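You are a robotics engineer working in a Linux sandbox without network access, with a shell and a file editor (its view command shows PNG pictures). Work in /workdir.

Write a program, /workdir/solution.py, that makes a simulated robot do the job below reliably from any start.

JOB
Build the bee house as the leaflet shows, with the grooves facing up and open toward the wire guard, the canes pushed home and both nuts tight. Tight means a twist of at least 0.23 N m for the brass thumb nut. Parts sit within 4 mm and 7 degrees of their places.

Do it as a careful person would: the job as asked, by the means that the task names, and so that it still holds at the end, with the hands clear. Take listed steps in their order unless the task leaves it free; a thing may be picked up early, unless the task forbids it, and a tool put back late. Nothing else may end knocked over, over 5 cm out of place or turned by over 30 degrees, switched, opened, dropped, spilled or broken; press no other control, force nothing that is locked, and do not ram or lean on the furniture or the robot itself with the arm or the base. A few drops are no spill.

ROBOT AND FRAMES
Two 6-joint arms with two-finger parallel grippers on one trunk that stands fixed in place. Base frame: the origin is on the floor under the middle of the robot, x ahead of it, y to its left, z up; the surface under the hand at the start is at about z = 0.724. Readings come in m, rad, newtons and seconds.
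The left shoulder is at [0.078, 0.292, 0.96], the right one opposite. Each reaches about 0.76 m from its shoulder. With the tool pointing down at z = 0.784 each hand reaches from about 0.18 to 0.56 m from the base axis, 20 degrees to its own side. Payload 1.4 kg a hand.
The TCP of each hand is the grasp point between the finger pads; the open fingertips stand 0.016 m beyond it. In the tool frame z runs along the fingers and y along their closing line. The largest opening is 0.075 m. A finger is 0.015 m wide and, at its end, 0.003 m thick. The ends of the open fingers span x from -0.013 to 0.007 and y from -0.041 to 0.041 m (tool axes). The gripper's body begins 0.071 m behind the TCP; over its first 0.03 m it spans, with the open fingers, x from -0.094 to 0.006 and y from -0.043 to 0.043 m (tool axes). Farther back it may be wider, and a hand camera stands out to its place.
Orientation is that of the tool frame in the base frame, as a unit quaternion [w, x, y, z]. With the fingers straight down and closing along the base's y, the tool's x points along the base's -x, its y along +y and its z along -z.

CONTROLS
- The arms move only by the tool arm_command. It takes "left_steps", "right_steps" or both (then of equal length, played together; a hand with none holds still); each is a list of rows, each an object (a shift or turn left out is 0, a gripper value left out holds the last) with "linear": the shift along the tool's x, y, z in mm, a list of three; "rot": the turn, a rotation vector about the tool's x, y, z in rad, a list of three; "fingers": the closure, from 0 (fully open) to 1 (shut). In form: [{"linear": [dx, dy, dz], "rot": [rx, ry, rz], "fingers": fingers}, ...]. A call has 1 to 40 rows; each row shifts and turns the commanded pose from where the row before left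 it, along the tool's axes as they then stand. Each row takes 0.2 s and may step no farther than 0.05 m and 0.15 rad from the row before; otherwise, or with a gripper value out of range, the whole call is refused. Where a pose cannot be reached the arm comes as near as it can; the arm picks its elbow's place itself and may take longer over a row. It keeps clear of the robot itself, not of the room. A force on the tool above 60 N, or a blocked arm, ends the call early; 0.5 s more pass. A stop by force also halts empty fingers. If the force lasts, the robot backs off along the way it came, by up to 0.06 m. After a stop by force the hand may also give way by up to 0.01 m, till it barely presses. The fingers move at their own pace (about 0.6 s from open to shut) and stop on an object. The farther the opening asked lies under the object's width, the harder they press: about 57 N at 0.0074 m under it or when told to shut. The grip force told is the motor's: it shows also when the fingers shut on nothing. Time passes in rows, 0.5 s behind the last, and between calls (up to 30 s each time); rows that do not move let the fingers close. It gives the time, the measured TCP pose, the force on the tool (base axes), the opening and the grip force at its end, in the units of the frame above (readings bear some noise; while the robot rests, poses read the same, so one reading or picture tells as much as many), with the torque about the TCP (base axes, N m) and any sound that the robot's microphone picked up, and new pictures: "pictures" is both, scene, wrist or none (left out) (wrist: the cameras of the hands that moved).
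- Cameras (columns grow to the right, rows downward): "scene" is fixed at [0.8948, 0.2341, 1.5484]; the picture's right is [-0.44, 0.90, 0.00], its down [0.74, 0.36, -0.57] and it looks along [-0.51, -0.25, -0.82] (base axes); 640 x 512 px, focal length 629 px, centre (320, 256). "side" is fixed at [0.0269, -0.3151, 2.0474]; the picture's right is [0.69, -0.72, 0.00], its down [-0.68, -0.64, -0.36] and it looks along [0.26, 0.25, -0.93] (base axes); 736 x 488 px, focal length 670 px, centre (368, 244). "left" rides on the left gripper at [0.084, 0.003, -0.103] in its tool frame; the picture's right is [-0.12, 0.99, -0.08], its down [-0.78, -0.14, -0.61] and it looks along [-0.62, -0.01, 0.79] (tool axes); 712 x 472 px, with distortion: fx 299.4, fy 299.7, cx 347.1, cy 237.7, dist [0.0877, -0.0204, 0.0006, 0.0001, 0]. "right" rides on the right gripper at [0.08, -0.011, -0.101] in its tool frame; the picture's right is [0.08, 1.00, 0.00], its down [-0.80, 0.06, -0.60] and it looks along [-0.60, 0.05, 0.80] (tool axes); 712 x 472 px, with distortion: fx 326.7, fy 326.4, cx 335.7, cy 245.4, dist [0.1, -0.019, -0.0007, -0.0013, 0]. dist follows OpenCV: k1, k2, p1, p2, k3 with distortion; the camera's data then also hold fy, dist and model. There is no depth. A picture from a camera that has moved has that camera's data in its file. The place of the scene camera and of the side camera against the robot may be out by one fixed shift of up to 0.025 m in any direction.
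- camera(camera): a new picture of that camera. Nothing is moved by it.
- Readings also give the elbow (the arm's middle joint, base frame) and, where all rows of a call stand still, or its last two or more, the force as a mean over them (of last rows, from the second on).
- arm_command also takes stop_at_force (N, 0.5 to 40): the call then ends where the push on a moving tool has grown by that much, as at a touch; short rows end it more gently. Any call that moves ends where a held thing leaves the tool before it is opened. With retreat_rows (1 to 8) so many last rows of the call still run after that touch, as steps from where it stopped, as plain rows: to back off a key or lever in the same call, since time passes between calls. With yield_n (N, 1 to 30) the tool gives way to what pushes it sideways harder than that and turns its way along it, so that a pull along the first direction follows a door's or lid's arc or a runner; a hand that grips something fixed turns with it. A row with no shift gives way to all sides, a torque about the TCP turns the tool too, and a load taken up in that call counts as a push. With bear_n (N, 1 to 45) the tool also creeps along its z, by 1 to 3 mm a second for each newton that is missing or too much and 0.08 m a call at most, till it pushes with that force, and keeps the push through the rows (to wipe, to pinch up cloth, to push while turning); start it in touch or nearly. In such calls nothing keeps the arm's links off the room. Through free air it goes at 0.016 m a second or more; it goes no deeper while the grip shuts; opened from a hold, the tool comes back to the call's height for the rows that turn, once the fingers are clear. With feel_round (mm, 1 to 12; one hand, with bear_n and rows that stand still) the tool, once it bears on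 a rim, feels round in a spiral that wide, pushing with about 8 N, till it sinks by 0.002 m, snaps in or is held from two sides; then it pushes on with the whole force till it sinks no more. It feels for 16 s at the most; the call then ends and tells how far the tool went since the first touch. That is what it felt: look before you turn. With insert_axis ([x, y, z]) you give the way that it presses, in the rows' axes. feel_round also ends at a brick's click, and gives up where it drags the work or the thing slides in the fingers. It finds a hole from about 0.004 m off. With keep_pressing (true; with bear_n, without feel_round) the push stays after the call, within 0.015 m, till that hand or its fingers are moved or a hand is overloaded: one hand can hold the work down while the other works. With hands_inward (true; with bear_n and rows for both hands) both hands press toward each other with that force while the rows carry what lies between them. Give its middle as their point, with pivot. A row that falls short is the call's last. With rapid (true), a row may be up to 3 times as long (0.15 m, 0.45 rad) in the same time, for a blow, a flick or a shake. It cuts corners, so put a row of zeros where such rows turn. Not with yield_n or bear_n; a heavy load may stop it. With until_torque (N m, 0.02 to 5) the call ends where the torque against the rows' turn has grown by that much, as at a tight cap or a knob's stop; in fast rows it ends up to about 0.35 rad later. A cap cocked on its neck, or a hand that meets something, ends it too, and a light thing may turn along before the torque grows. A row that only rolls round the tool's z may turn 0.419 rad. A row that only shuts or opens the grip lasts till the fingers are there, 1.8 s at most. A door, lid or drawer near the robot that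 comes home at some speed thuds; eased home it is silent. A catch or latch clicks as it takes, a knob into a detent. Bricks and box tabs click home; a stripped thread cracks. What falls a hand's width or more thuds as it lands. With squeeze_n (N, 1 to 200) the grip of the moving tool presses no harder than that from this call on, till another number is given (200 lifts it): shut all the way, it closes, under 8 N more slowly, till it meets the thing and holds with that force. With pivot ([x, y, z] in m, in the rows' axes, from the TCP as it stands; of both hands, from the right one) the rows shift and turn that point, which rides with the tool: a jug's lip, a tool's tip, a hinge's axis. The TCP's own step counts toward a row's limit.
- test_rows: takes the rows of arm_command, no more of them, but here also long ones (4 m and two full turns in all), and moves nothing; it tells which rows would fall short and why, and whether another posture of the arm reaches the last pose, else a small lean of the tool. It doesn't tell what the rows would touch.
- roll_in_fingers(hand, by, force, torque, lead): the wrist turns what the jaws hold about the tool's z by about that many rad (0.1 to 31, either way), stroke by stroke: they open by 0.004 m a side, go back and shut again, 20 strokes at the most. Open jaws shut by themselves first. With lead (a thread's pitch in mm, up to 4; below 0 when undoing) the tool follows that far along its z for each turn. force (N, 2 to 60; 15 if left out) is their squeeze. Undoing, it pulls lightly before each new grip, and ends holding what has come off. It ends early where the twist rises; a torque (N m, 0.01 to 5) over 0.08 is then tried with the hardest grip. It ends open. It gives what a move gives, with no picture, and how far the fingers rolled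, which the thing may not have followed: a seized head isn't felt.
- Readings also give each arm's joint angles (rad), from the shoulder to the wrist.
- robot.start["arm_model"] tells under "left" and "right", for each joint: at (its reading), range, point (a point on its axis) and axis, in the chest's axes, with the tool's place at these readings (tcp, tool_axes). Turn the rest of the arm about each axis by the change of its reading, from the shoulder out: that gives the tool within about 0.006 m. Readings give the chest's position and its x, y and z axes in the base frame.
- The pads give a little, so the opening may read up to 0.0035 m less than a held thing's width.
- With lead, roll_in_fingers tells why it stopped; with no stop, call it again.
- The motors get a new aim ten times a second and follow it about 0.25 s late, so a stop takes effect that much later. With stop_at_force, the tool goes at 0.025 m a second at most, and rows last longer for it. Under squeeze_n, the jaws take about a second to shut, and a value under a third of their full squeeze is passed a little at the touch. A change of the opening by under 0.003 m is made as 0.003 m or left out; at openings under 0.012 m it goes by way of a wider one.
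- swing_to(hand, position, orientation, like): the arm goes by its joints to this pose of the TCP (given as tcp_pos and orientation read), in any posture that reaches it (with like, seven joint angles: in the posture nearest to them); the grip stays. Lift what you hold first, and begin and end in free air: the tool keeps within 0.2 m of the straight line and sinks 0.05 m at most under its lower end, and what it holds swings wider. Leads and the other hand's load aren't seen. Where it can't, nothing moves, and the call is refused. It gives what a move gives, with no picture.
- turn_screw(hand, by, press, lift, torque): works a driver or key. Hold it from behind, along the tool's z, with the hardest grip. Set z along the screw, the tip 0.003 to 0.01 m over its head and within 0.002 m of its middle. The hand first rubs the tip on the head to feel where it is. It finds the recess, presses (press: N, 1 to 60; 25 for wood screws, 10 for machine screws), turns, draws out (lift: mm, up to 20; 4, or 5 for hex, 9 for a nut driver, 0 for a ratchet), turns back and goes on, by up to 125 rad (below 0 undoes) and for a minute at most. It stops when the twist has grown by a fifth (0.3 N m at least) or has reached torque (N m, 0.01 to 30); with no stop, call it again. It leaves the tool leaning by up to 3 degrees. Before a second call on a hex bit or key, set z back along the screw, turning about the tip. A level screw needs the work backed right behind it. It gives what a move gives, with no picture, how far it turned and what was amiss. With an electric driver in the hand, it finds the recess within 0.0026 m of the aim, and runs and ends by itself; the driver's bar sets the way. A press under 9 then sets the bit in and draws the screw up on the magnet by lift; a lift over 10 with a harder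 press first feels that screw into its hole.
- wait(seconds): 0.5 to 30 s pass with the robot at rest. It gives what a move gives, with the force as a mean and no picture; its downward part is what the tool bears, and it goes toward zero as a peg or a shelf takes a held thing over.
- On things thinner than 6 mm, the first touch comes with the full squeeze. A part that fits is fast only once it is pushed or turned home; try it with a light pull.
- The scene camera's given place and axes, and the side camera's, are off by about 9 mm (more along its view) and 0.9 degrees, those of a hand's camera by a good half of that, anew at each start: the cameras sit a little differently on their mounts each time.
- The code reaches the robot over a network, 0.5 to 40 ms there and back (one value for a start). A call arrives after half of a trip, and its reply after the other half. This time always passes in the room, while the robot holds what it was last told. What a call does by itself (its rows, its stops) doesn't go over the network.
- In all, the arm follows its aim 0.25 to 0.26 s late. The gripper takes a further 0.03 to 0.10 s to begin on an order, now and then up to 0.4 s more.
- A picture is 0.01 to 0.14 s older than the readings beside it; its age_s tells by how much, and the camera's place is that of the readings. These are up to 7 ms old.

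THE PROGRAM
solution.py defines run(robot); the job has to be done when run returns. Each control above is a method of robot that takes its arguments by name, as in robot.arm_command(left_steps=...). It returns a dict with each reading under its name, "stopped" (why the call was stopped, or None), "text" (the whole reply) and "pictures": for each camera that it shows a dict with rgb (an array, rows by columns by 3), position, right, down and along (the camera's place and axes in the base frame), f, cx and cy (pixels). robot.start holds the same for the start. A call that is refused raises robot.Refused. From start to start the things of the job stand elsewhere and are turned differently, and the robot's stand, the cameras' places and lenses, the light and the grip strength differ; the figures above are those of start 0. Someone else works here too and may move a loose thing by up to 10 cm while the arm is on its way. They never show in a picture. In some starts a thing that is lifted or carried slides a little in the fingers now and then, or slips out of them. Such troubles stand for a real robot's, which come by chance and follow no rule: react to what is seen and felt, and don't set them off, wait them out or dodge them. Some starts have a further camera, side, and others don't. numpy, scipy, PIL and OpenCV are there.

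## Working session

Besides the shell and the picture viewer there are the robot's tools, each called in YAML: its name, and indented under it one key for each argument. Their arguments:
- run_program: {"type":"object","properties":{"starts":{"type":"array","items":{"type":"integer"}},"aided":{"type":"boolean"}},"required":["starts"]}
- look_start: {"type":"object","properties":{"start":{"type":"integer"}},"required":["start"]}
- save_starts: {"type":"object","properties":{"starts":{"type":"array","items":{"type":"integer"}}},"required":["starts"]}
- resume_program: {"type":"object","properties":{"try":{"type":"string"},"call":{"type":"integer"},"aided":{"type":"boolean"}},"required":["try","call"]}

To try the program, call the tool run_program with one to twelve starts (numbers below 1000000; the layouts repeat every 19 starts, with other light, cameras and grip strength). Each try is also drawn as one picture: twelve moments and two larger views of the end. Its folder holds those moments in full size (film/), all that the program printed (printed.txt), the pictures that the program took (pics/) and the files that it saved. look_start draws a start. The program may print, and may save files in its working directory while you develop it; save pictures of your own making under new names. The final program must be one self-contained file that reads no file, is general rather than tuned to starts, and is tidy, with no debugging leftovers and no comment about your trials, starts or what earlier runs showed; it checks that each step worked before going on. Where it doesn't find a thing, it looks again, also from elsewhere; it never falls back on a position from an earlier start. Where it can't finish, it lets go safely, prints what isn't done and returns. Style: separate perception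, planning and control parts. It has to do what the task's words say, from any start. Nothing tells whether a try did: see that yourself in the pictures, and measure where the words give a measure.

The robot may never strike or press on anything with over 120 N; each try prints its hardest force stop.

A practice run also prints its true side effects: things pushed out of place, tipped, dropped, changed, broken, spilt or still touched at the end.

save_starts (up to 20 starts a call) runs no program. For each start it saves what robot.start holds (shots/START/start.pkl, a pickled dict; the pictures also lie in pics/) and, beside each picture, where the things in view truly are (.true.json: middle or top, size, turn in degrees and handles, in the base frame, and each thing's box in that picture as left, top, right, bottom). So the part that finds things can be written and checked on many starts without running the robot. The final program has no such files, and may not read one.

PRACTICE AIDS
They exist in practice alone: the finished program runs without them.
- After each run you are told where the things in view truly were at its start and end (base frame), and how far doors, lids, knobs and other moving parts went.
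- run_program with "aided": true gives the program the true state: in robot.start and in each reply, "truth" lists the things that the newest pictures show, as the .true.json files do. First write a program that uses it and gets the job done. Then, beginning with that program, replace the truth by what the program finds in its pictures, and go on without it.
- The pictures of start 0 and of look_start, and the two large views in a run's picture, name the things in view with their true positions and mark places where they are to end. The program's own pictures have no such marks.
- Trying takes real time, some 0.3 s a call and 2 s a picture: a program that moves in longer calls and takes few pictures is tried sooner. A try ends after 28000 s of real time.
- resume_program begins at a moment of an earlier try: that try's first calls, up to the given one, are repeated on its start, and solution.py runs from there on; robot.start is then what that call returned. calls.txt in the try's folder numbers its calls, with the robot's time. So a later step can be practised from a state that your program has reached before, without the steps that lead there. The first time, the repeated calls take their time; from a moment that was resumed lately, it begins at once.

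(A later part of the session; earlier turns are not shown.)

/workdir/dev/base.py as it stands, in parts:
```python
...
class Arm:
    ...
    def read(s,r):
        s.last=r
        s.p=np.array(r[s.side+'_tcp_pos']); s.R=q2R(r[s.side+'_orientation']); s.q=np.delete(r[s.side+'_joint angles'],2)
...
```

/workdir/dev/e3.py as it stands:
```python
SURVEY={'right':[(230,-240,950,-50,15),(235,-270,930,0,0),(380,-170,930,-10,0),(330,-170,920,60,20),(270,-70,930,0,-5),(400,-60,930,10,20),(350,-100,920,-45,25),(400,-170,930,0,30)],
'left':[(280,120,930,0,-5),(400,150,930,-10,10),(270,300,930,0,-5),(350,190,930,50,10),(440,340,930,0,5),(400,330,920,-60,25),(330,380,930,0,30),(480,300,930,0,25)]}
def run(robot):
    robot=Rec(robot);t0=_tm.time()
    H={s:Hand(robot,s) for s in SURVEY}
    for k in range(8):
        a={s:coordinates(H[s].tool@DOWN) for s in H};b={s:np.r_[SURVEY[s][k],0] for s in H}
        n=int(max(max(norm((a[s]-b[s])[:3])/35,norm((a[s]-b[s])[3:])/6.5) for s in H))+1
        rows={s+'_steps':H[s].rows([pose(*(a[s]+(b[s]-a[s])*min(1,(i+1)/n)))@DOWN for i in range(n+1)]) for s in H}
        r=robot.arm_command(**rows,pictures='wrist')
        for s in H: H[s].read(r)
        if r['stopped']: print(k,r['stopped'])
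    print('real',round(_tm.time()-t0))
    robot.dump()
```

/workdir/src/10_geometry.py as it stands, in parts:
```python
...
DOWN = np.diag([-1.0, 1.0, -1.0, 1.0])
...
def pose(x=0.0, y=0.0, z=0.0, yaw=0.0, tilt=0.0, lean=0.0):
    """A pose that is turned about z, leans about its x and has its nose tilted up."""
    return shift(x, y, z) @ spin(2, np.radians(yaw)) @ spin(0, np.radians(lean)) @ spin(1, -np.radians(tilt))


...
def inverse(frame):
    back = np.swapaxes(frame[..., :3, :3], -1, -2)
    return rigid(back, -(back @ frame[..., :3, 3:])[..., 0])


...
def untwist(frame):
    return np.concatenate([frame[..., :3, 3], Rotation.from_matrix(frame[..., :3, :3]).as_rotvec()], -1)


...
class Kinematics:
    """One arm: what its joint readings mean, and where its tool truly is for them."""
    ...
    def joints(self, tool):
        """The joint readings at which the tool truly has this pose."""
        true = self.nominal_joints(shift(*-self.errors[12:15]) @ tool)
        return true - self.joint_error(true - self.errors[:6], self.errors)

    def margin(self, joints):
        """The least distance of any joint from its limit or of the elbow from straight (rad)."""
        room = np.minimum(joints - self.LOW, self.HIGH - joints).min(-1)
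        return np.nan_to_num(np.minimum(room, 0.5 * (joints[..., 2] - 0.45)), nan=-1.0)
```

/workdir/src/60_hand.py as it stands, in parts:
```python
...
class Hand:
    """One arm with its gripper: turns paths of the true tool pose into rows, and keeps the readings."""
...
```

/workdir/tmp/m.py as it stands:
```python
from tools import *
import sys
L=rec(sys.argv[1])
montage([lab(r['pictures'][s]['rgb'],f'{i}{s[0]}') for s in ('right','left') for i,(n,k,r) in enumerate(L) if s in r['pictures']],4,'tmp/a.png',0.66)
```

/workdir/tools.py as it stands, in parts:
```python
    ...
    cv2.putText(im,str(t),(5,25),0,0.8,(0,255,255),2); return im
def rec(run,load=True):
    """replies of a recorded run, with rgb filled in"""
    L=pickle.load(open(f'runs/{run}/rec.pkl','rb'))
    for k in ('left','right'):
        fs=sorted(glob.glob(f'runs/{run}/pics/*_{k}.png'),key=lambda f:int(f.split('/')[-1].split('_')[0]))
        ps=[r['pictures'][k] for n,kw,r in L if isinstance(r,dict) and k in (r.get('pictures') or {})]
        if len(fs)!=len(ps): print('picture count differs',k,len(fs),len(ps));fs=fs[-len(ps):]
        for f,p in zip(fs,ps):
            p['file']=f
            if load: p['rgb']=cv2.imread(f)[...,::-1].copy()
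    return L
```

View /workdir/tmp/a.png

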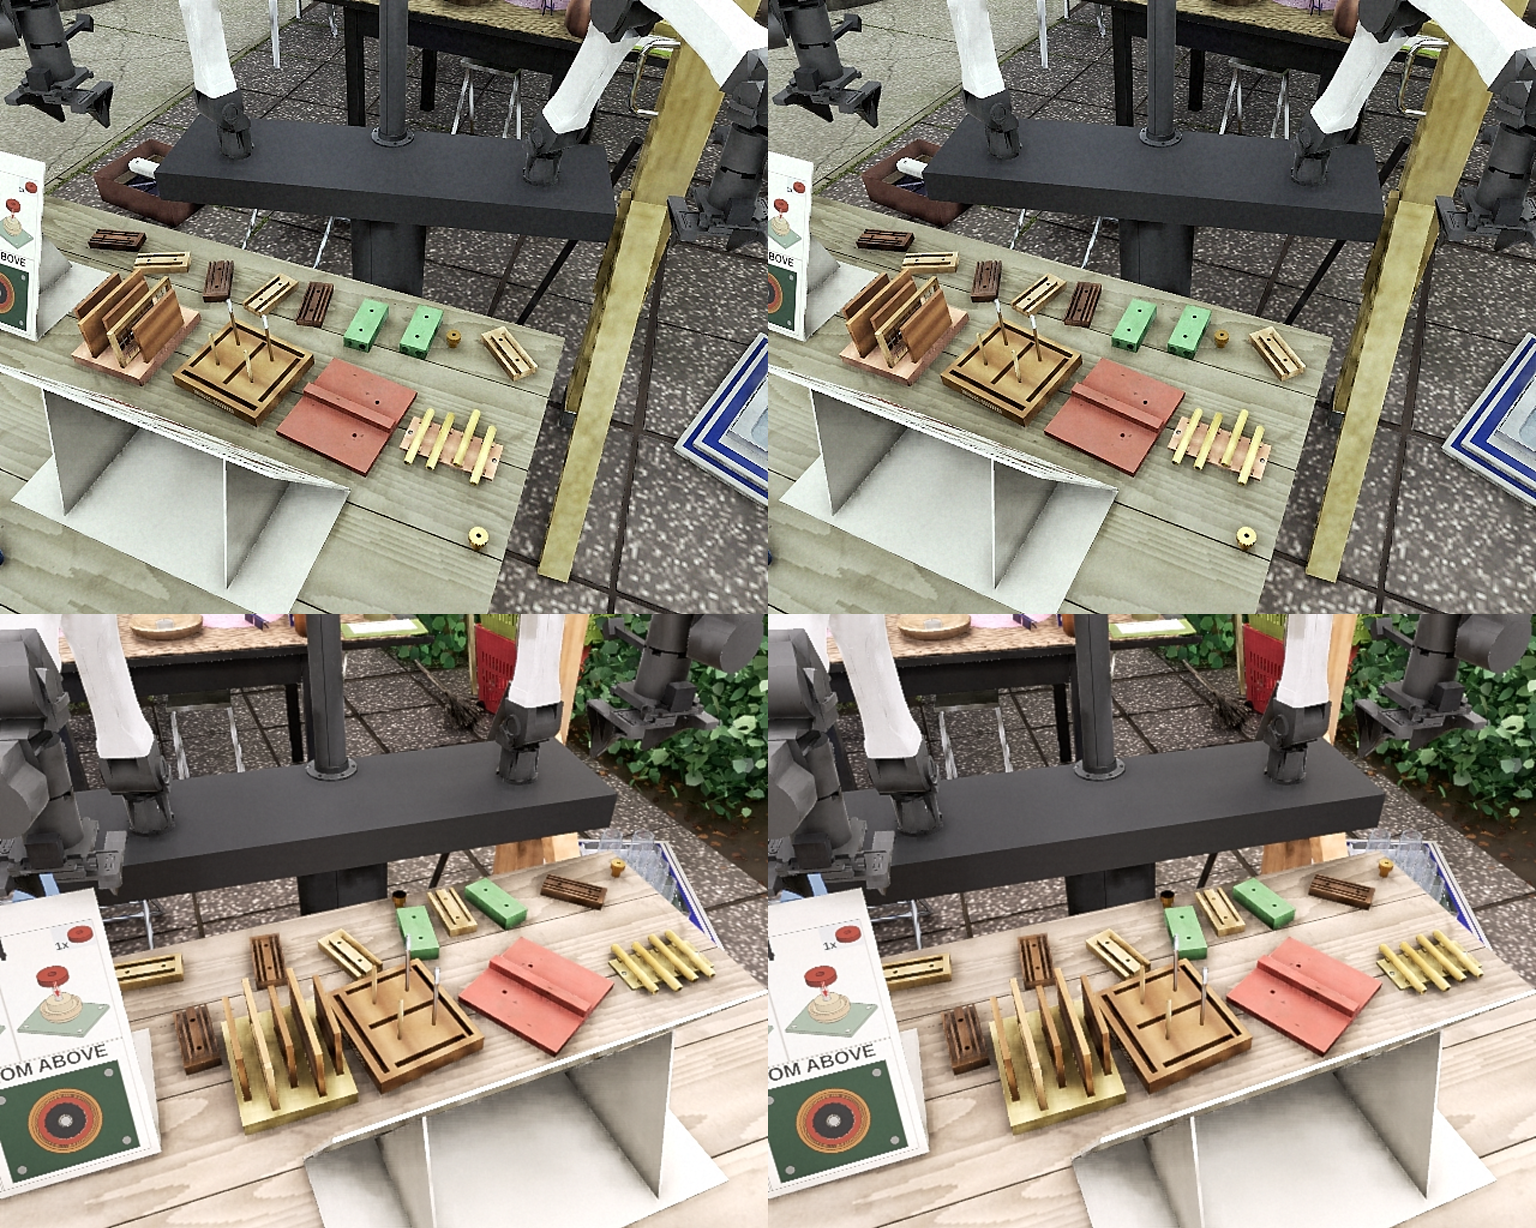

